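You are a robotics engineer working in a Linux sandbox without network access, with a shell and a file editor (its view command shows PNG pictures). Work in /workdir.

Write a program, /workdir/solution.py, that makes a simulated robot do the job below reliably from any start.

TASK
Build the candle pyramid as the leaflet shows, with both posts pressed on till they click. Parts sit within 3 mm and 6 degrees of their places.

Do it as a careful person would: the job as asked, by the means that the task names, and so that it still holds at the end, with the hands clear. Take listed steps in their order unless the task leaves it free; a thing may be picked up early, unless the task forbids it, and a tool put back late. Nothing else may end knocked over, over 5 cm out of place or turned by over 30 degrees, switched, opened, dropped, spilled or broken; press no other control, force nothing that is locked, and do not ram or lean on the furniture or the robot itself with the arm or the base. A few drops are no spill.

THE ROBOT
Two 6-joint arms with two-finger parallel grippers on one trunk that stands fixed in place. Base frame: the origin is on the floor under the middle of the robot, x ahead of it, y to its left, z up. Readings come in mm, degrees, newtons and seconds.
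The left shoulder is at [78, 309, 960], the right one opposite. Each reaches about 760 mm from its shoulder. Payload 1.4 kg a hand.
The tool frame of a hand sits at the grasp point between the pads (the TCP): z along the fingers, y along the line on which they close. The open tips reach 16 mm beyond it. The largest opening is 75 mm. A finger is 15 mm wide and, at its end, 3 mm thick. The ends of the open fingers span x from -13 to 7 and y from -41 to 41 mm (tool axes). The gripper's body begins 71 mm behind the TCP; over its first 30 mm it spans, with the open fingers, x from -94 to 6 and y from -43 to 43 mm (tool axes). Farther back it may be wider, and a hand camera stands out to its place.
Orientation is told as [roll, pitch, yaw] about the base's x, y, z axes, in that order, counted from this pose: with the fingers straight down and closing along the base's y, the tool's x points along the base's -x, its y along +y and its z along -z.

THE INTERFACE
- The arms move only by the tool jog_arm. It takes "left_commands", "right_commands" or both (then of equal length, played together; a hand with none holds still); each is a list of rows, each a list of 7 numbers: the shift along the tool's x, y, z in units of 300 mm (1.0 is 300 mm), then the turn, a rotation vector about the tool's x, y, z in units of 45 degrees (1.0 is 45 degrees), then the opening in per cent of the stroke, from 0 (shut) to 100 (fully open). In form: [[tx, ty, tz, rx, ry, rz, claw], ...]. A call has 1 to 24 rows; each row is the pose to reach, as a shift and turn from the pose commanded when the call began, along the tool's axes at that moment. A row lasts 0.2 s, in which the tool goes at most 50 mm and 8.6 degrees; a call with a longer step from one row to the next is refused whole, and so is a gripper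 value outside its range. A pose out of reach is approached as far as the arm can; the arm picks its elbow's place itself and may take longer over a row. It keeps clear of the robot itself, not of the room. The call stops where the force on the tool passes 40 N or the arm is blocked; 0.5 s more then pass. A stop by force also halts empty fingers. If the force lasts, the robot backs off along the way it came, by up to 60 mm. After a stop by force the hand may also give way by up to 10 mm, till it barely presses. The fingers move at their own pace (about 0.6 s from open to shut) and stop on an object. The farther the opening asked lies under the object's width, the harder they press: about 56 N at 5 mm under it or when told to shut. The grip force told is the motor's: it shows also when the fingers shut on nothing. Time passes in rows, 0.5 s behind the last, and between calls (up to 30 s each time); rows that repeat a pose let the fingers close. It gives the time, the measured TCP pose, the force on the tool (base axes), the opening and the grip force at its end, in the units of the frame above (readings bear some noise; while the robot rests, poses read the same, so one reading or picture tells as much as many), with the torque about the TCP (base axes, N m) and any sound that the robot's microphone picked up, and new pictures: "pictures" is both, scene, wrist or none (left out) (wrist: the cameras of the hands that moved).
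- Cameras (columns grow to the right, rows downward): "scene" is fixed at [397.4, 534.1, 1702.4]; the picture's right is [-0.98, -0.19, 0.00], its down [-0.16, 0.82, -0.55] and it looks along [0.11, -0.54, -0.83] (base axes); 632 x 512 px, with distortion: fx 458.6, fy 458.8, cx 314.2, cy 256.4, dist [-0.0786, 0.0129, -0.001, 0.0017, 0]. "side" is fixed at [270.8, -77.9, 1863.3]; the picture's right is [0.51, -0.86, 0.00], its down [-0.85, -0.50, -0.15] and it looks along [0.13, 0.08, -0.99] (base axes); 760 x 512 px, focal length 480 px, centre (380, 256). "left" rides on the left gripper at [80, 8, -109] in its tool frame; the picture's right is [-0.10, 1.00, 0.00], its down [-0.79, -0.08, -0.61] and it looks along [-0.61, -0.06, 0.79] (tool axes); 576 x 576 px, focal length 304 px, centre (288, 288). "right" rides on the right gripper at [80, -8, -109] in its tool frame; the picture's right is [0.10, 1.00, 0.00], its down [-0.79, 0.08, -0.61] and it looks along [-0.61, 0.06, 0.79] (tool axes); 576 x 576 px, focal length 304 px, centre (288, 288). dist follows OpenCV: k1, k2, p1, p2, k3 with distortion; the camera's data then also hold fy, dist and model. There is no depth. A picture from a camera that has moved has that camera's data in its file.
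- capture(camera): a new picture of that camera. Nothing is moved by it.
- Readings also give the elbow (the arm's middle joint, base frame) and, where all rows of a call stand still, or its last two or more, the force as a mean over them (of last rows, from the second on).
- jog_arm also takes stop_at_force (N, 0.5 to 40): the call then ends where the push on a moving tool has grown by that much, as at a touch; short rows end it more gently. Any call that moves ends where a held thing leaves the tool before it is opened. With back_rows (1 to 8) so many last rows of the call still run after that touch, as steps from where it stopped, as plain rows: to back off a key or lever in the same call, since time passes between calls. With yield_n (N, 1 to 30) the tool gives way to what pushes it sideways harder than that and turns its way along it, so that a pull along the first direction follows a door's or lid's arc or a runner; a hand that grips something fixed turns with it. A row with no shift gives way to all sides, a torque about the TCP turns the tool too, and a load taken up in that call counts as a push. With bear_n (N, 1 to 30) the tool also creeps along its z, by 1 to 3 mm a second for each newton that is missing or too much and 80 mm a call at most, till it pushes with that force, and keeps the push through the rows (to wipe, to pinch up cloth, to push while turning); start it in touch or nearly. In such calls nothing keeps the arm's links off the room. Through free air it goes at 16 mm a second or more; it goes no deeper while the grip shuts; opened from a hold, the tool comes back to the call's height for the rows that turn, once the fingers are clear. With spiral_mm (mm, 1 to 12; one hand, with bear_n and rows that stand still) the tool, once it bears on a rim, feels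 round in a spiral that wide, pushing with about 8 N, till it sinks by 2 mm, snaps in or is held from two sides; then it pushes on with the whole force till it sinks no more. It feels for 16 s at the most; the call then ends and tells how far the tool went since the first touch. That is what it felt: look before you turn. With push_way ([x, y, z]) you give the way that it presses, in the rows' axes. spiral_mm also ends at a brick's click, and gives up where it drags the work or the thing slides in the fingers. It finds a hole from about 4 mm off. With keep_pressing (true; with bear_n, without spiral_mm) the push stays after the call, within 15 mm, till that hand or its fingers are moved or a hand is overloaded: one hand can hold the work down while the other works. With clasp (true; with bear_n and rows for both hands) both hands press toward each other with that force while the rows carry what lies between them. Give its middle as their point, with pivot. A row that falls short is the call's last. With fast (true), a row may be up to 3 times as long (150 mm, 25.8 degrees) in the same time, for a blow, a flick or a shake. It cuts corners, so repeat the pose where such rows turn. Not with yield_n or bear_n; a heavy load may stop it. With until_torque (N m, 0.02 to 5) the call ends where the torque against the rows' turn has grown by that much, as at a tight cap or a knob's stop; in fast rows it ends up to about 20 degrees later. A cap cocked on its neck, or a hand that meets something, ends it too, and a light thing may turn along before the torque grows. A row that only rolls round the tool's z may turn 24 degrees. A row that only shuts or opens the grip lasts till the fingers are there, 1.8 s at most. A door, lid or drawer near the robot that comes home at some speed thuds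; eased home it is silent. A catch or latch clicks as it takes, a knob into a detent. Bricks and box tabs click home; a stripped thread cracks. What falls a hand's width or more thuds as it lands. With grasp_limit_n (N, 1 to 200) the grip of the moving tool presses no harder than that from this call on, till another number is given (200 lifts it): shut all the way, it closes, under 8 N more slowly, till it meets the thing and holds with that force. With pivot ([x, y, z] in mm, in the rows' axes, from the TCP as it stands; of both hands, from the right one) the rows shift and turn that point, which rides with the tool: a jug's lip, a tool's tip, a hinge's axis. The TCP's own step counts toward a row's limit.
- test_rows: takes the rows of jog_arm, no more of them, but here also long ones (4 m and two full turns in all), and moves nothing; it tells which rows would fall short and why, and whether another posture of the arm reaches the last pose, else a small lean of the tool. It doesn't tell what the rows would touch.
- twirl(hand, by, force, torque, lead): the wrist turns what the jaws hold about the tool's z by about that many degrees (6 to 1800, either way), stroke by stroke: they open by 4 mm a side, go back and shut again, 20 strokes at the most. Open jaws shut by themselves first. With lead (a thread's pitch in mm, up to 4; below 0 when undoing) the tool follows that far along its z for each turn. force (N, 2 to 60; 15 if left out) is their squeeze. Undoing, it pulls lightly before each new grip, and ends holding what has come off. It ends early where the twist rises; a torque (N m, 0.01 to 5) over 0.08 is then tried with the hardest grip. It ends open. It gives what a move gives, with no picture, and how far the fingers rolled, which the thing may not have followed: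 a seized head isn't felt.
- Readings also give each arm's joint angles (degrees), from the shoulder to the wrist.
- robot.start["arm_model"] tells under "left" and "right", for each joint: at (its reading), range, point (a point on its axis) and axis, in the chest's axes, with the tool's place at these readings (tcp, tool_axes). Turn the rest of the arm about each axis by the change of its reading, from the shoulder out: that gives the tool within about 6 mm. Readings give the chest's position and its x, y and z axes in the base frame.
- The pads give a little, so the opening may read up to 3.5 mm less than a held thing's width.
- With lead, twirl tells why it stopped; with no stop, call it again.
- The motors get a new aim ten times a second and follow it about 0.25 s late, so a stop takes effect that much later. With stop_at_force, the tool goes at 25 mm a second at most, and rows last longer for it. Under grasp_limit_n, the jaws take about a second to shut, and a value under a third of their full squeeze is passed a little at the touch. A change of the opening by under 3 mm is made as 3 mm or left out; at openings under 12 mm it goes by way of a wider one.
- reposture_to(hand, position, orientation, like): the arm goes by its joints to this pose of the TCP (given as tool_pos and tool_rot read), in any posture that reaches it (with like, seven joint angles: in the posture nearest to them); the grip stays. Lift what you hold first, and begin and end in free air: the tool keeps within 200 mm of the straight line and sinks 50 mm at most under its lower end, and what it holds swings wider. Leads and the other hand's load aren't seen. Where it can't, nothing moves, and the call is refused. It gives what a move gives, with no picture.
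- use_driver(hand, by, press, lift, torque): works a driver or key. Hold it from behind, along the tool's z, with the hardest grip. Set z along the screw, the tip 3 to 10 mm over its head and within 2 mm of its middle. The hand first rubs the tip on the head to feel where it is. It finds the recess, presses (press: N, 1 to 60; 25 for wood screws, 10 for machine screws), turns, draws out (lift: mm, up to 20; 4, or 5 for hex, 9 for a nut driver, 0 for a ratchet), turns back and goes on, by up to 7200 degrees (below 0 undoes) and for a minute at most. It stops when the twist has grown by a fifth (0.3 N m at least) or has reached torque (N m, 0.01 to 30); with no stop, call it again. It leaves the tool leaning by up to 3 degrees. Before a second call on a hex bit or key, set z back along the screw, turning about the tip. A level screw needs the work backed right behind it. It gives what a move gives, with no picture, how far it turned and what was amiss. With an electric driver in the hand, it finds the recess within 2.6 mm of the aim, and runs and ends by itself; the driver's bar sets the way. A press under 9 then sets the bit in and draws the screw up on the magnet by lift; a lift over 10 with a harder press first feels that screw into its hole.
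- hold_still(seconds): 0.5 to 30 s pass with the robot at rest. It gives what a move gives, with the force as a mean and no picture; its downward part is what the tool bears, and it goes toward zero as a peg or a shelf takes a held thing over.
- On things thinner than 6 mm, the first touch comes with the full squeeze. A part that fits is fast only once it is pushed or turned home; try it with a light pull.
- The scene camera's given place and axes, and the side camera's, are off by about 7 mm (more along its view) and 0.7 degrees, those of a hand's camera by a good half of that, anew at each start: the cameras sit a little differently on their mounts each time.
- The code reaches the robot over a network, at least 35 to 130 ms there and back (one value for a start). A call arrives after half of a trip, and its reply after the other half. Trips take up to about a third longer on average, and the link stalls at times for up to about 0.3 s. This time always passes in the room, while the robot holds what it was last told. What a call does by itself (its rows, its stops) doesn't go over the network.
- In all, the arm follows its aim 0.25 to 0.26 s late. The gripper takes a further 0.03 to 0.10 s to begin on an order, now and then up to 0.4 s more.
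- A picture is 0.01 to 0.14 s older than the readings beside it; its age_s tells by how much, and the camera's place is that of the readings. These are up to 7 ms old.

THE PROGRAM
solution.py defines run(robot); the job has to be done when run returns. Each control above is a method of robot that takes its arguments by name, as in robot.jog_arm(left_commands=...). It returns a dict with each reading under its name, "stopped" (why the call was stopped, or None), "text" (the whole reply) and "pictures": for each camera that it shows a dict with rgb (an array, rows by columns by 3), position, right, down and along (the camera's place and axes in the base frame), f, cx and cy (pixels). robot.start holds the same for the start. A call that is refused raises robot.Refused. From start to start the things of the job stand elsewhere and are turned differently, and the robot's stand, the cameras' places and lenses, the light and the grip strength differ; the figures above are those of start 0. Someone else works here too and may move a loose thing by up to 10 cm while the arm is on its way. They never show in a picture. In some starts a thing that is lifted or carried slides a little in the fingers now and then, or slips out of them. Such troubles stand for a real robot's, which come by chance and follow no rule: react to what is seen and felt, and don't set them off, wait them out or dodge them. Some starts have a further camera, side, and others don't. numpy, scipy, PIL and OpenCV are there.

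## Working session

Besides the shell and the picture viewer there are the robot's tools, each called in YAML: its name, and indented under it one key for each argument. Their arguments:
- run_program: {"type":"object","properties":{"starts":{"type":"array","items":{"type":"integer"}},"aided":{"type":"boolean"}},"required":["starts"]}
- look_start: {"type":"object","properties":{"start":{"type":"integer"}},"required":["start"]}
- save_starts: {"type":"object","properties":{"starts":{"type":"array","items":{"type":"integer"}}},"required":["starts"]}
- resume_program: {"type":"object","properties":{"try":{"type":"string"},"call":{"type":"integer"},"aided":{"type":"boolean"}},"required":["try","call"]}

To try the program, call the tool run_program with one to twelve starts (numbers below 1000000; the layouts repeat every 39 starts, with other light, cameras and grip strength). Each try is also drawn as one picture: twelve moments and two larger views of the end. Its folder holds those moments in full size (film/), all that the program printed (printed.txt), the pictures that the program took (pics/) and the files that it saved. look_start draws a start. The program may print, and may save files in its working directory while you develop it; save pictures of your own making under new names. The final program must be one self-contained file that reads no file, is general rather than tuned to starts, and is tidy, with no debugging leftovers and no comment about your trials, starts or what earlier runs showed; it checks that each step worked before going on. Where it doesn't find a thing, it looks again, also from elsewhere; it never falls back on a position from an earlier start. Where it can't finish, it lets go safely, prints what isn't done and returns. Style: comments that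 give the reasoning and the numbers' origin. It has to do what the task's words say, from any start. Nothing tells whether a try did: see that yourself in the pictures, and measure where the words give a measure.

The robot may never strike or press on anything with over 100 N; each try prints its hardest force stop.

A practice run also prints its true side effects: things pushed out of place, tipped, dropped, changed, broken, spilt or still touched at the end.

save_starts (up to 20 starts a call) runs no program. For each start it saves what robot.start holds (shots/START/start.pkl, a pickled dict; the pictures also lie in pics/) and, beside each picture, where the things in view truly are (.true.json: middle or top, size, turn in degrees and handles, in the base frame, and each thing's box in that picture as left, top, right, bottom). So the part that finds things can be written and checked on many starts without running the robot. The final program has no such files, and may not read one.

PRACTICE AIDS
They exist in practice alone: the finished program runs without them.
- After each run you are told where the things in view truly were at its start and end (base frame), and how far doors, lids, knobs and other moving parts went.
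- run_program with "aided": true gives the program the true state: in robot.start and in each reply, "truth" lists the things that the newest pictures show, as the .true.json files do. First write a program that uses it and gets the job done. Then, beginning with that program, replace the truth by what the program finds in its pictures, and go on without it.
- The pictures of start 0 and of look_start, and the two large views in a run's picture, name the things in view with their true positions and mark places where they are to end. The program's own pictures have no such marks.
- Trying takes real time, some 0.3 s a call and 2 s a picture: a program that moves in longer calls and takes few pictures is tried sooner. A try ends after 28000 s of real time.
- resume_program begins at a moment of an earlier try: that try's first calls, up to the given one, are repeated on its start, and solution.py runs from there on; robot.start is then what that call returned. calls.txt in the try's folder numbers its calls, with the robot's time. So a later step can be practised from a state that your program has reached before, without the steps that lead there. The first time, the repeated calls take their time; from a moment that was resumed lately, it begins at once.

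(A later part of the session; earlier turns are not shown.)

```bash
cd /workdir; cat src/50_finding.py src/30_shapes.py
```

```text
# --------------------------------------------------------------------------------------------
# Calibrating, and finding things
# --------------------------------------------------------------------------------------------

# Middle and half width of each material's hue, sampled from pictures of the parts. A hue is (log
# red/green, log blue/green), which shade leaves alone, and is counted from the table's grey.
COLOURS = {"brass": ((0.32, -0.88), (0.34, 0.5)), "red": ((1.2, 0.0), (0.55, 0.35)),
           "green": ((-0.5, -0.3), (0.36, 0.25)), "wood": ((0.36, -0.27), (0.2, 0.18)),
           "grey": ((0.0, 0.0), (0.12, 0.12))}
# The table within the arms' reach as a grid of 3 mm, at a height between its top and the trays'.
GROUND_LEVEL = (TABLE + TRAY) / 2
GROUND = np.stack(np.broadcast_arrays(*np.ogrid[130:780:3, -620:620:3], GROUND_LEVEL), -1)


def hues(picture, points):
    tones = picture.tone[tuple(picture.project(points)[0].round().astype(int).T[::-1])]
    rgb = (tones / 1000) ** 2 - 3
    return np.log(rgb[:, ::2] / rgb[:, 1:2])


def balance_colours(arm, pictures, base):
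    """Takes the bare table around the base as the camera's grey."""
    points = carry(base.pose, circle(BASE.radius + 14, 120))
    arm.grey = np.median(np.concatenate([hues(each, points[each.shows(points, [base])])
                                         for each in pictures if each.arm is arm]), 0)


def votes(pictures, points, colour, things=()):
    """For each point, how many pictures show the colour there, and how many show the point."""
    middle, width = COLOURS[colour]
    ayes, views = np.zeros((2, len(points)))
    for picture in pictures:
        shown = picture.shows(points, things)
        if shown.any():
            views += shown
            unlike = (hues(picture, points[shown]) - picture.arm.grey - middle) / width
            ayes[shown] += norm(unlike, axis=1) < 1
    return ayes, views


def find_mount(arm, pictures):
    """Corrects the camera's place on the hand by where it sees the open fingers' tips. In the
    brightest of several pictures the fingers alone stay dark."""
    left, top, zoom = 130, 200, 4  # the window in which the tips show, by the camera's given place
    tone = np.max([each.tone[top:top + 130, left:-left].mean(2) for each in pictures], 0)
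    tone = cv2.resize(tone, None, fx=zoom, fy=zoom, interpolation=cv2.INTER_CUBIC)
    dark = tone < np.percentile(tone, (5, 60)) @ (0.6, 0.4)
    _, labels, stats, _ = cv2.connectedComponentsWithStats(dark.astype(np.uint8))
    tips = []
    for label in 1 + np.argsort(-stats[1:, cv2.CC_STAT_AREA])[:2]:
        blob = np.argwhere(labels == label)[:, ::-1]
        end = blob[blob[:, 1] < blob[:, 1].min() + 3 * zoom]
        tips.append(list((end.mean(0) + 0.5) / zoom - 0.5))
    tips = (np.array(sorted(tips)) + (left, top) - pictures[0].centre) / pictures[0].focal

    def misses(step):
        # Those last three pixels' middles lie about 1.5 mm inside the corners that the task gives.
        local = carry(inv(shift(*step) @ arm.given_mount), [(5.5, -39.3, 15.3), (5.5, 39.3, 15.3)])
        return (local[:, :2] / local[:, 2:] - tips).ravel()
    arm.mount = shift(*least_squares(misses, np.zeros(3)).x) @ arm.given_mount


def calibrate(arms, sightings, base):
    """Fits the joints' errors, the trunk's pose and the base's place to the poses in which the
    cameras saw the base. The table is level, and its height is TABLE, by definition.
    Returns each sighting's misfit, in units of its expected error."""
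    mounts, start = [arm.mount for arm in arms], base.pose
    # Expected values and their spread. The task tells of 2 to 6 degrees in all at the hand, and of
    # 0.4 degrees for a camera; the arms' weight leans the trunk by about a degree.
    usual = np.r_[[*np.zeros(6), *SAG, 0, 0, 0] * 2, 0, 0, 0, 0, -0.9, 0, 0, 0, 0]
    sigmas = np.r_[[*[3] * 6, *[0.4] * 6] * 2, 30, 30, 8, 0.3, 0.4, 3, 200, 200, 30]
    typical = angles(1, hand_pose(([250, 250, 450, 450], [100, 400, 100, 400], 790), 0, 10))

    def misses(values):
        trunk = nudged(np.eye(4), values[24:30], np.array([0, 0, 960]))
        for arm, mount, own in zip(arms, mounts, values[:24].reshape(2, 12)):
            arm.flaws, arm.trunk = own[:9], trunk
            arm.mount = nudged(mount, np.r_[0, 0, 0, own[9:]], np.zeros(3))
        base.pose = shift(*values[-3:-1]) @ start @ turn("z", values[-1])
        # A sighting is good to about 0.7 mm and 0.15 degrees, the gears' play included.
        errors = np.ravel([gap(picture.reckoned() @ seen, base.pose, base.pose[:3, 3])
                           / ([0.7] * 3 + [0.15] * 3) for picture, seen in sightings])
        # The fingertips lie within some mm of their readings; this ties the frame to the robot's.
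        strays = [(arm.links(typical)[2] - links(arm.sign, typical)[2])[:, :2, 3] for arm in arms]
        return np.r_[errors / (1 + (errors / 3) ** 2) ** 0.25, np.ravel(strays) / 8,
                     (values - usual) / sigmas]
    best = least_squares(misses, usual, x_scale=sigmas).x
    return norm(misses(best)[:6 * len(sightings)].reshape(-1, 6), axis=1) / np.sqrt(6)


def rest_poses(kind, tilt, place):
    """The ways in which a thing may lie at a lean with its marks over a place."""
    yaws = np.arange(0, 360, 15) if tilt else np.arange(0, kind.period or 1, 340 / kind.radius)
    poses = turn("z", yaws) @ turn("y", tilt)
    poses[:, :3, 3] = place - carry(poses, [(0, 0, np.mean(kind.marks))])[:, 0]
    poses[:, 2, 3] = place[2] + kind.rise(tilt)
    return poses


def resting(thing, across=6, up=2, tilt=None):
    """The mover for a thing that rests on the ground; one that stands is close to level."""
    tilt = tilt or (1.5 if lean(thing.pose) < 5 else 12)
    return [thing], shift(*thing.middle()), (across, across, up, tilt, tilt, 10)


def candidates(pictures, kind, ground, count):
    """Places on the ground over which the pictures agree on the kind's colour: so many of the best
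    for a thing that stands, then those for one that lies flat."""
    places = []
    for marks in [kind.marks] + [[kind.rise(tilt)] for tilt in kind.rests if 85 < tilt < 95]:
        ayes, views = np.mean([votes(pictures, ground.reshape(-1, 3) + (0, 0, mark), kind.colour)
                               for mark in marks], 0)
        share = (ayes / (views + 0.5)).reshape(GROUND.shape[:2])
        # A patch of the right size stands out from its surroundings, unlike a cloth of its colour.
        share = (cv2.GaussianBlur(share, (0, 0), kind.patch / 5)
                 - cv2.GaussianBlur(share, (0, 0), kind.patch * 0.8))
        peaks = (share == cv2.dilate(share, np.ones((11, 11)))) & (share > 0.04)
        places += list(ground[peaks][np.argsort(-share[peaks])][:count])
    return places


def sight_base(picture, guess=None):
    """The base's pose as one picture shows it, though the camera may be 7 degrees off."""
    best = Thing(BASE, None)
    for place in candidates([picture], BASE, GROUND, 10) if guess is None else [None]:
        tries = [Thing(BASE, pose) for pose in ([guess] if place is None else
                                                rest_poses(BASE, 0, np.r_[place[:2], TABLE])[::4])]
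        for thing in sorted(tries, key=lambda thing: -snap([picture], thing, []))[:2]:
            fit([picture], [thing], [resting(thing, 30, 30, 6)], [], (8, 6, 5, 4, 3, 2, 1.5, 1, 1))
            thing.score *= min(thing.seen / 350, 1)  # a whole outline has about 800 points
            best = max(best, thing, key=lambda thing: thing.score)
        if best.score > 0.55:
            break
    return best


def plausible(pictures, thing, others):
    """1 if a thing shows its colour and was seen from within 400 mm. Unless it was seen from as
    close as 200 mm, it also needs table or tray around it, which folds of cloth have not."""
    patch = np.concatenate([circle(thing.kind.patch, 12, mark) for mark in thing.kind.marks])
    ayes, views = votes(pictures, carry(thing.pose, patch), thing.kind.colour, others)
    around = circle(thing.extent() + 10, 24, GROUND_LEVEL) + thing.middle() * (1, 1, 0)
    bare, seen = np.sum([votes(pictures, around, colour, [thing, *others])
                         for colour in ("grey", "wood")], (0, 2))
    distance = min(norm(picture.pose[:3, 3] - thing.middle()) for picture in pictures)
    shares = [ayes.sum() / (views.sum() + 1) / 0.2, 400 / distance,
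              (2 * bare + 4) / (seen + 4) / 0.75]
    return np.prod(np.minimum(shares, 1) ** (1, 2, np.clip(distance / 100 - 2, 0, 2)))


def refine(pictures, thing, others):
    """Fits a resting thing to pictures whose cameras may each be a little off."""
    pictures = [copy(picture) for picture in pictures]
    cameras = [([each], each.pose, (1, 1, 0.5, 0.1, 0.1, 0.1)) for each in pictures]
    fit(pictures, [thing], [resting(thing)] + cameras * (len(pictures) > 1), others)


def nearest(pictures, point, others):
    """The four closest pictures that show a point."""
    return sorted((each for each in pictures if each.shows(point[None], others)[0]),
                  key=lambda each: norm(each.pose[:3, 3] - point))[:4]


def recognise(pictures, kind, place, others, hunch=None):
    """The best reading of what the nearest pictures show at a place as a thing of this kind.
    hunch is the pose in which other pictures seemed to show it."""
    pictures = nearest(pictures, place + (0, 0, np.mean(kind.marks)), others)
    best, levels = Thing(kind, shift(*place)), (TABLE - GROUND_LEVEL, TRAY - GROUND_LEVEL)
    for tilt in (*kind.rests, *kind.props) if pictures else []:
        hiding = others + [Thing(HOLDERS[kind], shift(*place[:2], TRAY))
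                           for _ in range(kind in HOLDERS and not tilt)]
        tries = [Thing(kind, pose) for pose in rest_poses(kind, tilt, place)]
        tries = sorted(tries, key=lambda thing: -snap(pictures, thing, hiding, 7, levels))[:3]
        for thing in tries + [Thing(kind, hunch)] * (hunch is not None and not tilt):
            refine(pictures, thing, hiding)
            thing.score *= min(thing.seen / 150, 1) * plausible(pictures, thing, hiding)
            # Even with one side up on a tray's edge, a small thing leans by over 17 degrees.
            if thing.score > best.score and not tilt > 17 > lean(thing.pose):
                best = thing
        if best.score > 0.55 and not tilt:
            break
    return best


# --------------------------------------------------------------------------------------------
# The things' shapes. Sizes are in mm, measured by fitting these outlines to calibrated pictures.
# --------------------------------------------------------------------------------------------

TABLE, TRAY = 740.0, 749.0  # the heights of the table and of the trays on it
# The slab that the arms stand on overhangs the table. Its size is as test_rows tells it.
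SLAB_FRONT, SLAB_LEVELS = 160.0, np.array([795.0, 857.0])


def slab_distance(points):
    """From points to the slab, which is taken to span the table's whole width."""
    x, _, z = np.moveaxis(points, -1, 0)
    return np.hypot(np.maximum(x - SLAB_FRONT, 0), z - np.clip(z, *SLAB_LEVELS))


def behind_slab(points, eyes, margin):
    """Which sight lines pass through the slab, or within a margin before it."""
    ways = eyes - points
    parts = np.clip((SLAB_LEVELS - points[..., 2:]) / (ways[..., 2:] + 1e-9), 0, 1)
    return (points[..., :1] + parts * ways[..., :1] < SLAB_FRONT + margin).any(-1) & (
        points[..., 2] < SLAB_LEVELS[1])


def lathe(*profile, at=(0, 0), rims=(), drawn=True):
    """A turned piece: (radius, height) from the bottom up. Rims are further circles that show,
    such as a bore's mouth. A piece that is not drawn only hides things and is kept clear of."""
    return np.array(profile, float), np.array([*at, 0.0]), rims, drawn


class Kind:
    """A shape, with its z axis up and its origin under it, prepared for drawing its outline.

    marks are heights on the axis around which, out to about patch, the thing shows a colour.
    rests are the leans at which it lies on flat ground, and props typical ones at which it lies
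    with one side up on something else. block is the size of a box that is a part of the shape.
    period is the turn about z after which the shape repeats, 0 if it is round. passing is the
    score of fit() from which a match is believed."""

    def __init__(self, name, pieces, colour=None, marks=(), patch=6, rests=(0,), props=(),
                 block=None, period=0, passing=0.5):
        self.name, self.colour, self.marks, self.patch = name, colour, marks, patch
        self.rests, self.props, self.period = rests, props, period
        self.passing = 0.36 if colour == "brass" else passing  # gleam hides many of its edges
        cones, flanks, creases = [], [], []
        for profile, at, rims, drawn in pieces:
            for (r0, z0), (r1, z1) in zip(profile, profile[1:]):
                if z1 > z0:
                    slope = (r1 - r0) / (z1 - z0)
                    cones.append((*at[:2], z0, z1, r0, slope))
                    count = drawn * int((z1 - z0) ** 0.75 * 0.8 + 0.3)
                    flanks += [(*at[:2], z0 + rise, r0 + slope * rise, slope)
                               for rise in (np.arange(count) + 0.5) * (z1 - z0) / max(count, 1)]
            sides = np.diff(np.r_[[[0, profile[0, 1]]], profile, [[0, profile[-1, 1]]]], axis=0)
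            normals = sides[:, ::-1] * [1, -1] / norm(sides, axis=1)[:, None]
            if drawn:
                creases += [self.crease(at, *corner, *normals[i:i + 2])
                            for i, corner in enumerate(profile)]
            creases += [self.crease(at, *rim, (0, 1), (0, -1)) for rim in rims]
        if block:
            creases += self.block_edges(np.array(block, float))
        self.cones, self.flanks = np.array(cones), np.reshape(flanks, (-1, 5))
        self.creases = np.concatenate(creases) if creases else np.zeros((0, 4, 3))
        self.height = self.cones[:, 3].max()
        self.radii = self.cones[:, 4] + np.maximum(
            self.cones[:, 5] * (self.cones[:, 3] - self.cones[:, 2]), 0)
        self.radius = (norm(self.cones[:, :2], axis=1) + self.radii).max()
        # Points all over the surface, to keep a carried thing clear of others.
        self.skin = np.concatenate([
            circle(radius, 6 + int(radius / 2.5), z) + (x, y, 0)
            for x, y, z0, z1, r0, slope in cones
            for z in np.linspace(z0, z1, 2 + int((z1 - z0) / 20))
            for radius in np.arange(r0 + slope * (z - z0), 0, -25)])

    def rise(self, tilt):
        """The origin's height over the ground at a lean."""
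        return max(-carry(turn("y", tilt), self.skin)[:, 2].min(), 0)

    @staticmethod
    def crease(at, radius, height, below, above):
        """Points of a circle, each with its tangent and the normals of the two faces there."""
        out, up = circle(1, int(10 * np.sqrt(radius))), np.array([0, 0, 1.0])
        return np.stack([at + radius * out + height * up, np.cross(up, out),
                         below[0] * out + below[1] * up, above[0] * out + above[1] * up], 1)

    @staticmethod
    def block_edges(size):
        """The like of crease() for the twelve edges of a box."""
        edges, axes = [], np.eye(3)
        for i, j, k in ((0, 1, 2), (1, 2, 0), (2, 0, 1)):
            for a, b in ((1, 1), (1, -1), (-1, 1), (-1, -1)):
                middle = (a * axes[j] + b * axes[k] + axes[2]) * size / 2
                directions = -a * b * axes[i], a * axes[j], b * axes[k]
                edges.append([(middle + axes[i] * size * part, *directions)
                              for part in np.linspace(-0.45, 0.45, int(size[i] ** 0.65))])
        return edges

    def outline(self, eye):
        """Points and tangents of the edges that face an eye: creases and the cones' contours."""
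        points, tangents, first, second = np.swapaxes(self.creases, 0, 1)
        faces = ((eye - points) * first).sum(1) > 0, ((eye - points) * second).sum(1) > 0
        # A crease shows as the rim of a bulge, or as a sharp bend between two visible faces.
        convex = (np.cross(first, second) * tangents).sum(1) <= 1e-9
        sharp = (first * second).sum(1) < 0.85
        keep = (faces[0] ^ faces[1]) & convex | faces[0] & faces[1] & sharp
        toward = eye - self.flanks[:, :3]
        radius, slope = self.flanks[:, 3:4], self.flanks[:, 4:5]
        cosine = (radius + slope * toward[:, 2:]) / norm(toward[:, :2], axis=1, keepdims=True)
        grazed = abs(cosine[:, 0]) < 1
        points, tangents = [points[keep]], [tangents[keep]]
        for side in (-1, 1):
            angle = np.radians(bearing(toward)) + side * np.arccos(np.clip(cosine[:, 0], -1, 1))
            out = np.c_[np.cos(angle), np.sin(angle), 0 * angle]
            points.append((self.flanks[:, :3] + radius * out)[grazed])
            tangents.append((slope * out + [0, 0, 1])[grazed])
        return np.concatenate(points), np.concatenate(tangents)


# The seats for cups and posts on the base, and for the singers on the turntable.
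RINGS = [(70, 55), (70, -55), (-70, 55), (-70, -55)]
POST_PEGS = [(0, 70), (0, -70)]
SINGER_PEGS = circle(33, 3)[:, :2]

BASE = Kind("base", [
    lathe((108, 6), (108, 18.7), (105, 22)),
    lathe((15.7, 22), (15.7, 27.5), (2.9, 27.5), (2.9, 40.4), (1.3, 42)),
    *[lathe((15.55, 22), (15.55, 30), at=at, rims=[(12.3, 30)]) for at in RINGS],
    *[lathe((4, 22), (4, 34.5), (2.5, 36), at=at) for at in POST_PEGS]],
    "brass", marks=[27], patch=13, period=180)
CUP = Kind("cup", [lathe((10.3, 0), (10.3, 9), (17, 11), (17, 13), (9.6, 13), (9.6, 27.3),
                         rims=[(8, 27.3)])],
           "brass", marks=[13], patch=14, rests=(0, 54, 115), props=[28])
SINGER = Kind("singer", [lathe((9.5, 0), (8.8, 28.5), (5, 33.5), (6.8, 37.5), (6.4, 43.5),
                               (8.4, 43.5), (8.4, 44.6), (5.9, 44.6), (5.9, 51.8),
                               rims=[(8.8, 28.5)])],
              "red", marks=[6, 18], patch=9, rests=(0, 90), props=[60],
              passing=0.44)  # its black hat may be lost in shadow
CANDLE = Kind("candle", [lathe((7, 0), (7, 62.5), (2, 72.7)), lathe((1, 72), (1, 78), drawn=False)],
              "brass", marks=[24, 40, 56], rests=(0, 90))
TURNTABLE = Kind("turntable", [
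    lathe((50, 1.5), (50, 6.6)), lathe((8.8, 6.6), (8.8, 39.6), rims=[(6.8, 39.6)]),
    *[lathe((2.7, 6.6), (2.7, 14.7), (1.7, 15.7), at=at) for at in SINGER_PEGS]],
    "green", marks=[6], patch=40, props=(12, 28), period=120)
POST = Kind("post", [lathe((9.9, 0), (9.9, 32), (7.5, 35.5), (9.9, 40.5), (7.5, 46.5), (9.9, 50.2),
                           (9.9, 150.3), (3.85, 150.3), (3.85, 167), (1.9, 170))],
            "wood", marks=[60, 90, 120, 145], rests=(0, 90), props=[12])
BAR = Kind("bar", [
    lathe((7.3, 13.5), (7.3, 18), rims=[(5.8, 18)]),
    *[lathe((11.5, 0), (11.5, 13.5), at=(0, y), drawn=False, rims=[(4.15, 13.5)] * (abs(y) == 70))
      for y in (-76, -70, -52, -35, -17, 0, 17, 35, 52, 70, 76)]],
    "brass", marks=[17], block=(24, 172, 13.5), period=180)
SPINDLE = Kind("spindle", [lathe((2.35, 0), (2.35, 150), (6.8, 150), (6.8, 165.8), (2.2, 165.8),
                                 (2.2, 178.5), (1.1, 180.5))],
               "brass", marks=[158], rests=(0, 88))
FAN = Kind("fan", [lathe((13.7, 11.5), (13.7, 17.3), (8.6, 20.2), (8.6, 35.3), (4.9, 39.6)),
                   lathe((83, 0), (83, 11), drawn=False)],  # the disc that its vanes sweep
           "red", marks=[18, 30], patch=10, props=[10])
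# The slender things come standing in or on wooden holders, which stay on the trays.
HOLDERS = {CANDLE: Kind("holder", [lathe((12, 0), (12, 14), drawn=False)]),
           POST: Kind("holder", [lathe((4, 0), (4, 13), drawn=False)]),
           SPINDLE: Kind("holder", [lathe((10.5, 0), (10.5, 40), drawn=False)])}


class Thing:
    """A thing of some kind, at a pose in the base frame."""

    def __init__(self, kind, pose):
        self.kind, self.pose = kind, pose
        self.score, self.seen = 0.0, 0  # from the last fit
        self.host = self.seat = None  # once built in: the thing that it sits on, and where

    def middle(self):
        return carry(self.pose, (0, 0, self.kind.height / 2))

    def extent(self):
        """The radius of a ball about the middle that holds the whole thing."""
        return np.hypot(self.kind.radius, self.kind.height / 2)

    def hides(self, points, eye):
        """Which points' sight lines cut one of the cones, shrunk so that its own edges stay."""
        lengths = norm(eye - points, axis=1, keepdims=True)
        way = (eye - points) / lengths
        close = norm(np.cross(self.middle() - points, way), axis=1) < self.extent()
        if close.any():
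            x, y, z0, z1, r0, slope = self.kind.cones.T
            px, py, pz = carry(inv(self.pose), points[close]).T[..., None]
            dx, dy, dz = (way[close] @ self.pose[:3, :3] + 1e-9).T[..., None]
            ends = (z0 + 0.1 - pz) / dz, (z1 - 0.1 - pz) / dz
            enter = np.maximum(np.minimum(*ends), 0.3)
            leave = np.minimum(np.maximum(*ends), lengths[close])
            px, py, r, dr = px - x, py - y, r0 - 0.35 + slope * (pz - z0), slope * dz
            # Inside a cone, this quadratic in the way s along the sight line is negative.
            a, b = dx * dx + dy * dy - dr * dr, px * dx + py * dy - r * dr
            c = px * px + py * py - r * r
            inside = [(a * s + 2 * b) * s + c < 0
                      for s in (enter, leave, np.clip(-b / (a + 1e-12), enter, leave))]
            close[close] = (np.any(inside, 0) & (leave > enter)).any(1)
        return close

    def distance(self, points):
        """From points to the thing, its cones taken as cylinders; negative inside."""
        x, y, z0, z1 = self.kind.cones.T[:4]
        px, py, pz = carry(inv(self.pose), points).T[..., None]
        out, beyond = np.hypot(px - x, py - y) - self.kind.radii, np.maximum(z0 - pz, pz - z1)
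        return (np.hypot(np.maximum(out, 0), np.maximum(beyond, 0))
                + np.minimum(np.maximum(out, beyond), 0)).min(1)


def hand_spheres(width):
    """Groups of spheres (x, y, z, radius) that fill the hand, in the tool frame: two fingers, the
    body, the wrist and the camera on its stalk. The fingers were measured in side views."""
    finger = []
    for z in (14.5, 9, 2, -7, -18, -31, -46, -62):
        back, radius = [np.interp(z, (-62, -50, -10, 16), sizes)
                        for sizes in ((-90, -66, -30, -7), (13, 12.2, 3.7, 1.5))]
        finger += [(x, width / 2 + radius, z, radius)
                   for x in np.linspace(back + radius, 7 - radius, 4)]
    body = [(x, y, -85, 20) for x in (-77, -44, -11) for y in (-27, 0, 27)]
    wrist = [(-77, 0, -105, 16)] + [(-44, 0, z, 32) for z in (-115, -145, -175)]
    camera = [(x, 0, -122, 7) for x in (0, 15, 30, 45, 60)] + [(87, 0, -118, 24)]
    mirrored = np.multiply(finger, (1, -1, 1, 1))
    return [np.array(group) for group in (finger, mirrored, body, wrist, camera)]


def arm_spheres(arm, q, width):
    """The hand's groups, the forearm and the wrist with its motor in the base frame, for one set
    of angles or a stack."""
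    elbow, wrist, tool = arm.links(q)
    forearm = np.array([(x, 0, min(x, 60), 42) for x in (0, 50, 100, 150, 200, 245)])
    motors = np.array([(35, 0, 0, 40), (74, 0, 0, 40), (68, 0, 40, 36), (68, 0, 72, 39)])
    return [(carry(frame, group[:, :3]), group[:, 3]) for frame, group in
            zip([tool] * 5 + [elbow, wrist], hand_spheres(width) + [forearm, motors])]
```

```bash
cd /workdir; cat src/70_plan.py; cat dev/rp.py dev/nd.py; cat exp/cen.py exp/late.py
```

```text
# --------------------------------------------------------------------------------------------
# Planning: which arm holds a thing how, and where it is put down on the way
# --------------------------------------------------------------------------------------------

# Per kind: the height of the grip on the axis, how far toward the fingertips that point lies, the
# thickness there, and a cost for the less secure grips, which get a thing out of a tight spot.
GRIPS = {CUP: [(22, 10, 19.2, 0), (24.5, 10.5, 19.2, 0.3), (12, 8, 34, 1), (12, 11, 34, 1.5),
               (4, 11, 20.6, 2)],
         TURNTABLE: [(29, 7, 17.6, 0)],
         SINGER: [(20, 8, 18.2, 0), (25, 9, 17.8, 0.3), (23, 12, 18, 0.6), (10, 11, 18.6, 1.5)],
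         CANDLE: [(50, 7, 14, 0), (52, 12, 14, 1), *[(z, 12.5, 14, 2) for z in (12, 32, 60)]],
         POST: [(130, 4, 19.8, 0), (105, 4, 19.8, 0.4), (130, 11, 19.8, 1)],
         BAR: [(8, 10, 24, 0), (10, 10, 24, 0.2), (12, 10, 24, 0.5)],
         SPINDLE: [(160, 10, 13.6, 0), (160, 12, 13.6, 0.6)],
         FAN: [(28, 9, 17.2, 0), (30.5, 10, 17.2, 0.3)]}
GAP = 6  # the least room between an open finger and the thing
HOVER = 20  # between the fingertips and a thing's top, or a thing and its seat, at the first look
EXTRA_MOVE = 5  # the cost of putting a thing down and taking it anew


class Holds:
    """The ways to hold a kind. A hold fixes the tool to the thing, but for a spin about the thing's
    axis, which is chosen anew at each place. pads is the point of the tool that meets the thing."""

    def __init__(self, kind):
        def hold(height, beyond, width, cost, pitch, yaw=0, roll=0, offset=0, aside=0):
            pads = shift(aside, 0, beyond)
            tool = (shift(0, offset, height) @ turn("z", yaw) @ turn("y", -pitch) @ turn("z", roll)
                    @ FINGERS_DOWN @ inv(pads))
            hand = np.concatenate(hand_spheres(width + 4))
            room = (Thing(kind, np.eye(4)).distance(carry(tool, hand[:, :3])) - hand[:, 3]).min()
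            return [(tool, pads[:3, 3], width, cost)] * bool(room > 0.7 or aside)
        # A thing that may lie on its side is also held from the side and from below.
        pitches = range(-148, 149, 4) if len(kind.rests) > 1 else range(-40, 61, 4)
        holds = [hold(*grip, pitch) for grip in GRIPS[kind] for pitch in pitches]
        if kind is BAR:
            # Across its width, at some offset along it. Far from the arms that is out of reach;
            # then the fingertips' lower corners pinch its bush. That can be done from any side,
            # but the bush is only 4.5 mm high and easily missed.
            holds = [hold(*grip, cost + (offset / 60) ** 2, pitch, 90, offset=offset)
                     for *grip, cost in GRIPS[kind] for pitch in pitches
                     for offset in range(-60, 61, 20)]
            holds += [hold(15.4, 14.5, 14.6, 3.5, pitch, yaw, aside=4)
                      for yaw in range(0, 180, 12) for pitch in range(24, 53, 4)]
        if kind in (CUP, SINGER):  # by their ends, to get them out of a corner
            for pitch in range(54, 115, 12) if kind is CUP else [90]:
                width = np.ptp(carry(turn("y", pitch), kind.skin)[:, 0])
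                holds += [hold(kind.height / 2, 10, width, 3, pitch, 0, roll) for roll in (-90, 90)]
        self.tools, self.pads, self.widths, self.costs = map(np.array, zip(*chain(*holds)))
        self.spins = turn("z", np.arange(0, 360, 180 if kind is BAR else 12))

    def nearest(self, grip, width):
        """The hold that is most like the way in which a thing has come to sit in the hand."""
        unlike = norm((inv(self.tools) - grip)[:, :3, 2:] * (60, 1), axis=(1, 2))
        return (unlike + abs(self.widths - width)).argmin()


HOLDS = {kind: Holds(kind) for kind in GRIPS}


def levelled(pose):
    """A round thing's pose, spun about its axis so that its y axis is level."""
    return shift(*pose[:3, 3]) @ turn("z", bearing(pose[:, 2])) @ turn("y", lean(pose))


def rise_over(thing, pose, tools):
    """How far above its grip the hand waits, so that the fingertips are over the thing's top."""
    top = carry(pose, thing.kind.skin)[:, 2].max()
    return np.maximum(top - tools[..., 2, 3], 5) + 12 + HOVER


def raised(tools, rise):
    """Tool poses lifted by rise. Near the slab they also back away, along the fingers' gap."""
    way = np.cross(tools[..., :3, 1], (0, 0, 1))
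    away = way[..., 0] * np.clip(SLAB_FRONT + 60 - tools[..., 0, 3], 0, 45)
    return shift(away * way[..., 0], away * way[..., 1], rise) @ tools


def shortfall(room, wanted):
    """A cost that is 0 where there is all the room that is wanted, and 1 where there is none."""
    return np.maximum(1 - room / wanted, 0) ** 2


def pose_costs(bench, arm, thing, tools, rises, widths):
    """How awkward it is to come down to tool poses: 0 is ideal, and 5 is worth a detour."""
    q, allowed = arm.angles(tools)
    high, reached = arm.angles(raised(tools, rises))
    # Near its joints' limits, and with the elbow nearly straight, an arm is hard to steer.
    slack = np.min([q - LOWEST, HIGHEST - q, high - LOWEST, HIGHEST - high], 0)
    costs = 2 * shortfall(slack, (8, 8, 25, 8, 20, 12)).sum(1)
    # RUN_IN suits a wrist near its middle, with the fingers pointing down and a little ahead.
    costs += ((q[:, 4] - 90) / 70) ** 2
    costs += (q[:, 5] / 130) ** 2
    costs += ((lean(tools @ FINGERS_DOWN) - 10) / 40) ** 2
    for failed in bench.failed:  # after a failure, rather try from another side
        costs += 2.5 * np.exp(-(norm((tools - failed) * (2, 2, 2, 1 / 30), axis=(1, 2)) ** 2))
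    costs[~(allowed & reached)] = np.inf
    for postures in (q, high, (q + high) / 2):
        for width in np.unique(widths):
            pick = np.isfinite(costs) & (widths == width)
            if pick.any():
                things, ground = bench.clearance(arm, postures[pick], width, thing)
                costs[pick] += 3 * shortfall(things, 14) + shortfall(ground, 4)
                # In a tight spot the fingers can open 3 mm less, and a tip may brush the ground.
                blocked = (things < -1.5) | (ground < -3)
                costs[pick] += np.where(blocked, np.inf, 15 * (things < 2.5))
    return costs


def efforts(bench, arm, thing, pose, depth=None, only=slice(None)):
    """Per hold, the cost of having it on a thing at a pose, and the tool pose that goes with it.
    depth is how far the thing is to be lowered into a seat; None means that it is to be taken."""
    holds = HOLDS[thing.kind]
    tools = (pose if thing.kind.period else levelled(pose)) @ holds.spins @ holds.tools[only, None]
    costs = np.full(tools.shape[:2], np.inf)
    # The fingers have to point 10 degrees or more below level, and the camera has to see the thing.
    tried = (tools[..., 2, 2] < -0.17) & ~behind_slab(
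        pose[:3, 3], (shift(z=17) @ tools @ arm.mount)[..., :3, 3], 12)
    if tried.any():
        widths = np.broadcast_to(holds.widths[only, None], costs.shape)[tried] + 2 * GAP
        rises = np.maximum(rise_over(thing, pose, tools[tried]), (depth or 0) + HOVER)
        costs[tried] = pose_costs(bench, arm, thing, tools[tried], rises, widths)
    if thing.kind is POST and depth:  # a long lever folds the soft wrist before the post clicks
        costs += (norm((tools - arm.links(arm.angles(tools)[0])[1])[..., :2, 3], axis=2) / 150) ** 4
    best = np.arange(len(costs)), costs.argmin(1)
    return costs[best], tools[best]


def stops(bench, thing, tilt, count):
    """Poses in which a thing could be put down in one of its rests, at so many places: on bare,
    flat ground, well spread, and best where there is much room and both arms reach."""
    needed = (thing.extent() if tilt else thing.kind.radius) + 12
    yaws = range(0, 360, 45) if tilt else range(0, 180, 30) if thing.kind is BAR else [0]
    places = GROUND[::4, ::4][bench.room[::4, ::4] > needed]
    places[:, 2] = bench.floor[cell(places)]
    room = np.min([other.distance(places + (0, 0, height)) for other in bench.besides(thing)
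                   for height in (5, 20)] + [places[:, 0] - SLAB_FRONT - 40], 0) - thing.kind.radius
    merits = np.minimum(room, 60) - norm(abs(places[:, :2]) - (350, 200), axis=1) / 8
    for _ in range(count):
        if (room > 15).any():
            place = places[np.where(room > 15, merits, -np.inf).argmax()]
            room[norm(places - place, axis=1) < 60] = 0
            for yaw in yaws:
                pose = turn("z", yaw) @ turn("y", tilt)
                middle = carry(pose, (0, 0, thing.kind.height / 2))
                yield shift(*place + (-middle[0], -middle[1], thing.kind.rise(tilt))) @ pose


def plan(bench, things, goal, depth):
    """The first move of the cheapest way to get one of some like things to a goal pose, as (thing,
    arm, hold, stop). stop is None if the move ends at the goal; stops are tried if that is poor."""
    def both(thing, pose, depth):
        return np.array([efforts(bench, arm, thing, pose, depth)[0] for arm in bench.arms]
                        ) + HOLDS[thing.kind].costs / 2
    kind, end = things[0].kind, both(things[0], goal, depth)
    # A thing that is still in a hand goes on from there.
    starts = [(arm.load, np.where(np.outer([each is arm for each in bench.arms],
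                                           np.arange(end.shape[1]) == arm.hold), 0, np.inf))
              for arm in bench.arms if arm.load]
    thing, start = min(starts or [(thing, both(thing, thing.pose, None)) for thing in things],
                       key=lambda pair: (pair[1] + np.minimum(end, 7)).min()
                       - 20 * (lean(pair[0].pose) > 15))  # lying things first: they need more room
    # The spindle can't stand without its holder. The longer the search, the less is asked.
    further = chain(stops(bench, thing, 0, 30 * (kind is not SPINDLE)),
                    *[stops(bench, thing, tilt, 10) for tilt in kind.rests[1:]])
    poses, tables, totals = [None], [end], (start + end)[None]
    while np.isfinite(start.min() + end.min()) and totals.min() > 8 + len(poses) / 5:
        batch = list(islice(further, 8))
        if not batch:
            break
        poses += batch
        tables += [both(thing, pose, 0) for pose in batch]
        # The cost of going on to the goal from each stop, by up to three more moves.
        onward = np.r_[0, np.full(len(poses) - 1, np.inf)]
        for _ in range(3):
            arriving = (tables + onward[:, None, None]).min(0)
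            onward[1:] = EXTRA_MOVE + (tables + arriving).min((1, 2))[1:]
        totals = start + tables + onward[:, None, None]
    trace("plan", thing.kind.name, thing.middle(), lean(thing.pose), totals.min())
    if not np.isfinite(totals.min()):
        raise Hitch(f"no arm can bring a {kind.name} to its place")
    stop, side, hold = np.unravel_index(totals.argmin(), totals.shape)
    return thing, bench.arms[side], hold, poses[stop]
"""rp(run, call, upto, cur=False): replays build() from the checkpoint at or before `call`; cur=True uses the current source."""
import os;os.environ['OPENBLAS_NUM_THREADS']='1'
from replay import *
import io,contextlib,zlib
_L={}
def log(run):
    if run not in _L: _L.clear();_L[run]=pickle.load(open(folder(run)+'/log.pkl','rb'))
    return _L[run]
def module(path):
    M=types.ModuleType('m');sys.modules['m']=M;exec(compile(open(path).read(),path,'exec'),M.__dict__);M.FITS=[];return M
def offset(d):
    S=pickle.load(open(d+'/states.pkl','rb'));n=min(S,default=None);return 0 if n is None else pickle.loads(zlib.decompress(S[n]))['call']-n
_M={}
def rp(run,call,upto,cur=False,prep=None,callers=('track','locate','sits','follow_load'),go=True):
    d=folder(run);L=log(run);path='/workdir/dev/sol.py' if cur else d+'/solution.py'
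    key=open(path).read()
    if key not in _M: _M[key]=module(path);_M[key].fit0=_M[key].fit
    M=_M[key];M.FITS=[];M.TRACE.clear();M.L=L;M.R=R=Fake(L,upto,d,offset(d));M._R[:]=[R];M.LIMIT=(1e9,99)
    def fit(pictures,things,movers,others,*a,**k):
        r=M.fit0(pictures,things,movers,others,*a,**k);c=sys._getframe(1).f_code.co_name
        if callers is None or c in callers: M.FITS.append((R.i,c,[copy.copy(p) for p in pictures],[copy.copy(t) for t in things],[copy.copy(t) for t in others if t not in things]))
        return r
    M.fit=fit
    if prep: prep(M)
    if call==0: M.B=M.Builder(R)
    else:
        S=pickle.load(open(d+'/states.pkl','rb'));n=max(k for k in S if k<=call);R.i=n;R.log=[0]*(n+1);M.B=M.load_state(R,S[n])
    if go:
        try:
            with contextlib.redirect_stdout(io.StringIO()):
                if call==0: getattr(M.B,'prepare',M.B.survey)()
                M.B.build()
        except End as e: M.end=str(e)
    return M
def tiles(M,fits,size=240,pad=25,whole=False,tag=''):
    ims=[]
    for i,c,P,T,O in fits:
        for p in P:
            im=draw(M,p,T,O,None if whole else T[-1],size,pad);cv2.putText(im,f'{tag} {i} {c[:4]} {T[-1].score:.2f} n{T[-1].seen}',(3,14),0,.45,(255,255,255),1,cv2.LINE_AA);ims.append(im)
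    return ims
import glob,numpy as np
np.set_printoptions(precision=1,suppress=True)
A=[]
for f in sorted(glob.glob('/workdir/runs/04*/trace.txt')):
    g=[np.array(l.replace('[',' ').replace(']',' ').split()[2:4],float) for l in open(f) if l.split()[1:2]==['gauge']]
    if len(g)>1:
        print(f.split('/')[3],' '.join(str(x) for x in g))
        for a,b in zip(g,g[1:]):
            u=a/np.linalg.norm(a);A.append((np.linalg.norm(a),b@u,u[0]*b[1]-u[1]*b[0],np.linalg.norm(b),f.split('/')[3][:3]=='041'))
A=np.array(A);print(A[np.argsort(A[:,0])])
STEPS = [s for s in STEPS if s[0] in (TURNTABLE, POST, BAR, SPINDLE, FAN)]
LIMIT = (3400, 4)
def _centre(self, fan):
    rng = np.random.default_rng(int(self.base.pose[0, 3] * 100))
    def g(tag):
        o = self.gauge(fan)
        T = {t['name']: np.array(t['centre']) for r in self.robot.log[-2:] for t in r[2].get('truth', [])}
        T.update({t['name']: np.array(t['centre']) for t in self.robot.log[-1][2].get('truth', [])})
        trace('GAUGE', tag, o, norm(o), *[(T[n] - T['pyramid base'])[:2] * 1.0 if n in T and 'pyramid base' in T else None for n in ('fan wheel', 'cross bar', 'spindle')])
        return o
    o = g('first')
    for i in range(3):
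        if norm(o) < 2.2:
            a = rng.uniform(0, 7); self.nudge(fan, 4.5 * np.array([np.cos(a), np.sin(a), 0]) - o); o = g('spoil')
        beyond = (0.6, 1.2, 1.9)[(i + int(self.base.pose[0, 3])) % 3]
        self.nudge(fan, -o * (1 + beyond / norm(o))); o = g('fix%.1f' % beyond)
Builder.centre = _centre

STEPS = [s for s in STEPS if s[0] in (TURNTABLE, POST, BAR, SPINDLE, FAN)]
LIMIT = (2400, 4)
```

```bash
cd /workdir; cat /tmp/n1.txt /tmp/n2.txt; ls /tmp/nb_*; cd dev; python nd.py 2>&1 | tail -80
```

```text
041_start311 [ 0.7 -1.9] [ 2.  -1.2] [-1.7  1.9] [ 0.9 -2. ] [-1.7  1.7]
043_start391 [-0.  -2.5] [0.2 1.2]
043_start393 [-1.8  2.3] [ 1.9 -2.1] [-2.2  2.1] [ 2.5 -2.2] [-2.6  2. ] [ 2.  -2.1] [-2.2 -0.3] [ 1.2 -2.3] [-2.3 -0.1]
043_start407 [-2.9 -0. ] [ 2.5 -0.2] [-0.6 -1.8]
043_start412 [1.1 2.1] [-2.1 -0.6]
043_start415 [-1.7 -1.4] [2.1 1.1] [-0.8  2. ]
043_start417 [ 1.2 -2.4] [-0.   2.2]
043_start428 [-1.9  1.8] [ 2.1 -1.9] [0.9 1.4]
044_start405 [-2.8  1.2] [-0.9 -0.5]
045_start394 [2.  1.7] [-1.5 -2.4] [ 1.9 -0.4]
[[ 1.  -1.4 -1.8  2.3  1. ]
 [ 1.3  0.7  2.5  2.6  1. ]
 [ 1.4  1.9  1.8  2.6  1. ]
 [ 1.5  0.5  2.5  2.5  1. ]
 [ 1.5  2.7  0.2  2.7  1. ]
 [ 1.6 -2.3 -0.4  2.3  1. ]
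 [ 1.6  0.4  2.7  2.7  1. ]
 [ 1.7 -1.   1.8  2.   1. ]
 [ 1.7 -1.7 -0.4  1.8  1. ]
 [ 1.8  0.4  1.5  1.5  1. ]
 [ 1.9  2.1 -0.6  2.1  1. ]
 [ 2.   1.  -2.1  2.3  1. ]
 [ 2.   3.  -0.7  3.   1. ]
 [ 2.  -1.4  1.8  2.3  1. ]
 [ 2.   1.8  1.5  2.3  1. ]
 [ 2.1  0.1  2.8  2.8  1. ]
 [ 2.1  2.4  0.5  2.5  1. ]
 [ 2.1  1.2  1.   1.6  1. ]
 [ 2.2  2.5 -1.7  3.   1. ]
 [ 2.2 -2.2 -0.9  2.4  1. ]
 [ 2.2 -2.3  0.5  2.4  0. ]
 [ 2.2  3.  -0.3  3.   1. ]
 [ 2.2 -0.9  2.4  2.6  0. ]
 [ 2.3  2.5  0.   2.5  1. ]
 [ 2.3 -1.9  0.6  2.   1. ]
 [ 2.3  1.5  1.6  2.2  1. ]
 [ 2.3 -2.3 -0.3  2.3  1. ]
 [ 2.3 -2.4  0.8  2.5  1. ]
 [ 2.3 -2.9 -0.4  2.9  1. ]
 [ 2.3 -1.4 -2.9  3.3  1. ]
 [ 2.4 -1.5  1.6  2.2  0. ]
 [ 2.4  0.2  2.1  2.2  0. ]
 [ 2.4 -2.8 -0.5  2.8  1. ]
 [ 2.4  2.  -0.1  2.   1. ]
 [ 2.4 -0.2  1.5  1.5  1. ]
 [ 2.5 -0.8 -1.3  1.6  1. ]
 [ 2.5 -2.   1.4  2.5  1. ]
 [ 2.5 -1.2  0.2  1.2  0. ]
 [ 2.5 -0.5 -1.8  1.9  0. ]
 [ 2.5 -0.4 -1.9  1.9  1. ]
 [ 2.5 -2.1  0.7  2.2  1. ]
 [ 2.5 -2.7  0.4  2.7  1. ]
 [ 2.6  0.9  0.5  1.   1. ]
 [ 2.6 -2.7  0.   2.7  1. ]
 [ 2.6 -1.  -2.1  2.3  0. ]
 [ 2.6 -0.2 -1.3  1.3  1. ]
 [ 2.6 -2.8 -0.1  2.8  0. ]
 [ 2.6 -2.7 -0.9  2.8  0. ]
 [ 2.7 -1.7  0.1  1.7  1. ]
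 [ 2.7 -2.   1.   2.2  0. ]
 [ 2.7 -0.3 -2.   2.1  1. ]
 [ 2.7 -2.3  0.4  2.3  1. ]
 [ 2.7 -1.  -1.2  1.6  1. ]
 [ 2.8 -2.4 -0.2  2.4  1. ]
 [ 2.8 -2.9  0.7  3.   1. ]
 [ 2.8 -0.7  1.8  1.9  0. ]
 [ 2.8 -3.  -0.2  3.   0. ]
 [ 2.8 -0.3  1.6  1.7  0. ]
 [ 2.9 -1.3 -1.8  2.2  0. ]
 [ 2.9 -2.5  0.2  2.5  0. ]
 [ 2.9 -2.8 -0.2  2.8  0. ]
 [ 3.  -2.5 -0.3  2.6  1. ]
 [ 3.  -2.3 -1.5  2.7  1. ]
 [ 3.  -1.   1.2  1.5  1. ]
 [ 3.  -2.2 -0.2  2.2  1. ]
 [ 3.  -3.3 -0.1  3.3  0. ]
 [ 3.   0.6  0.8  1.   0. ]
 [ 3.3  0.4 -1.6  1.7  1. ]
 [ 3.3 -2.9  0.4  2.9  0. ]
 [ 3.3 -3.3 -0.2  3.3  0. ]]ls: cannot access '/tmp/nb_*': No such file or directory
```

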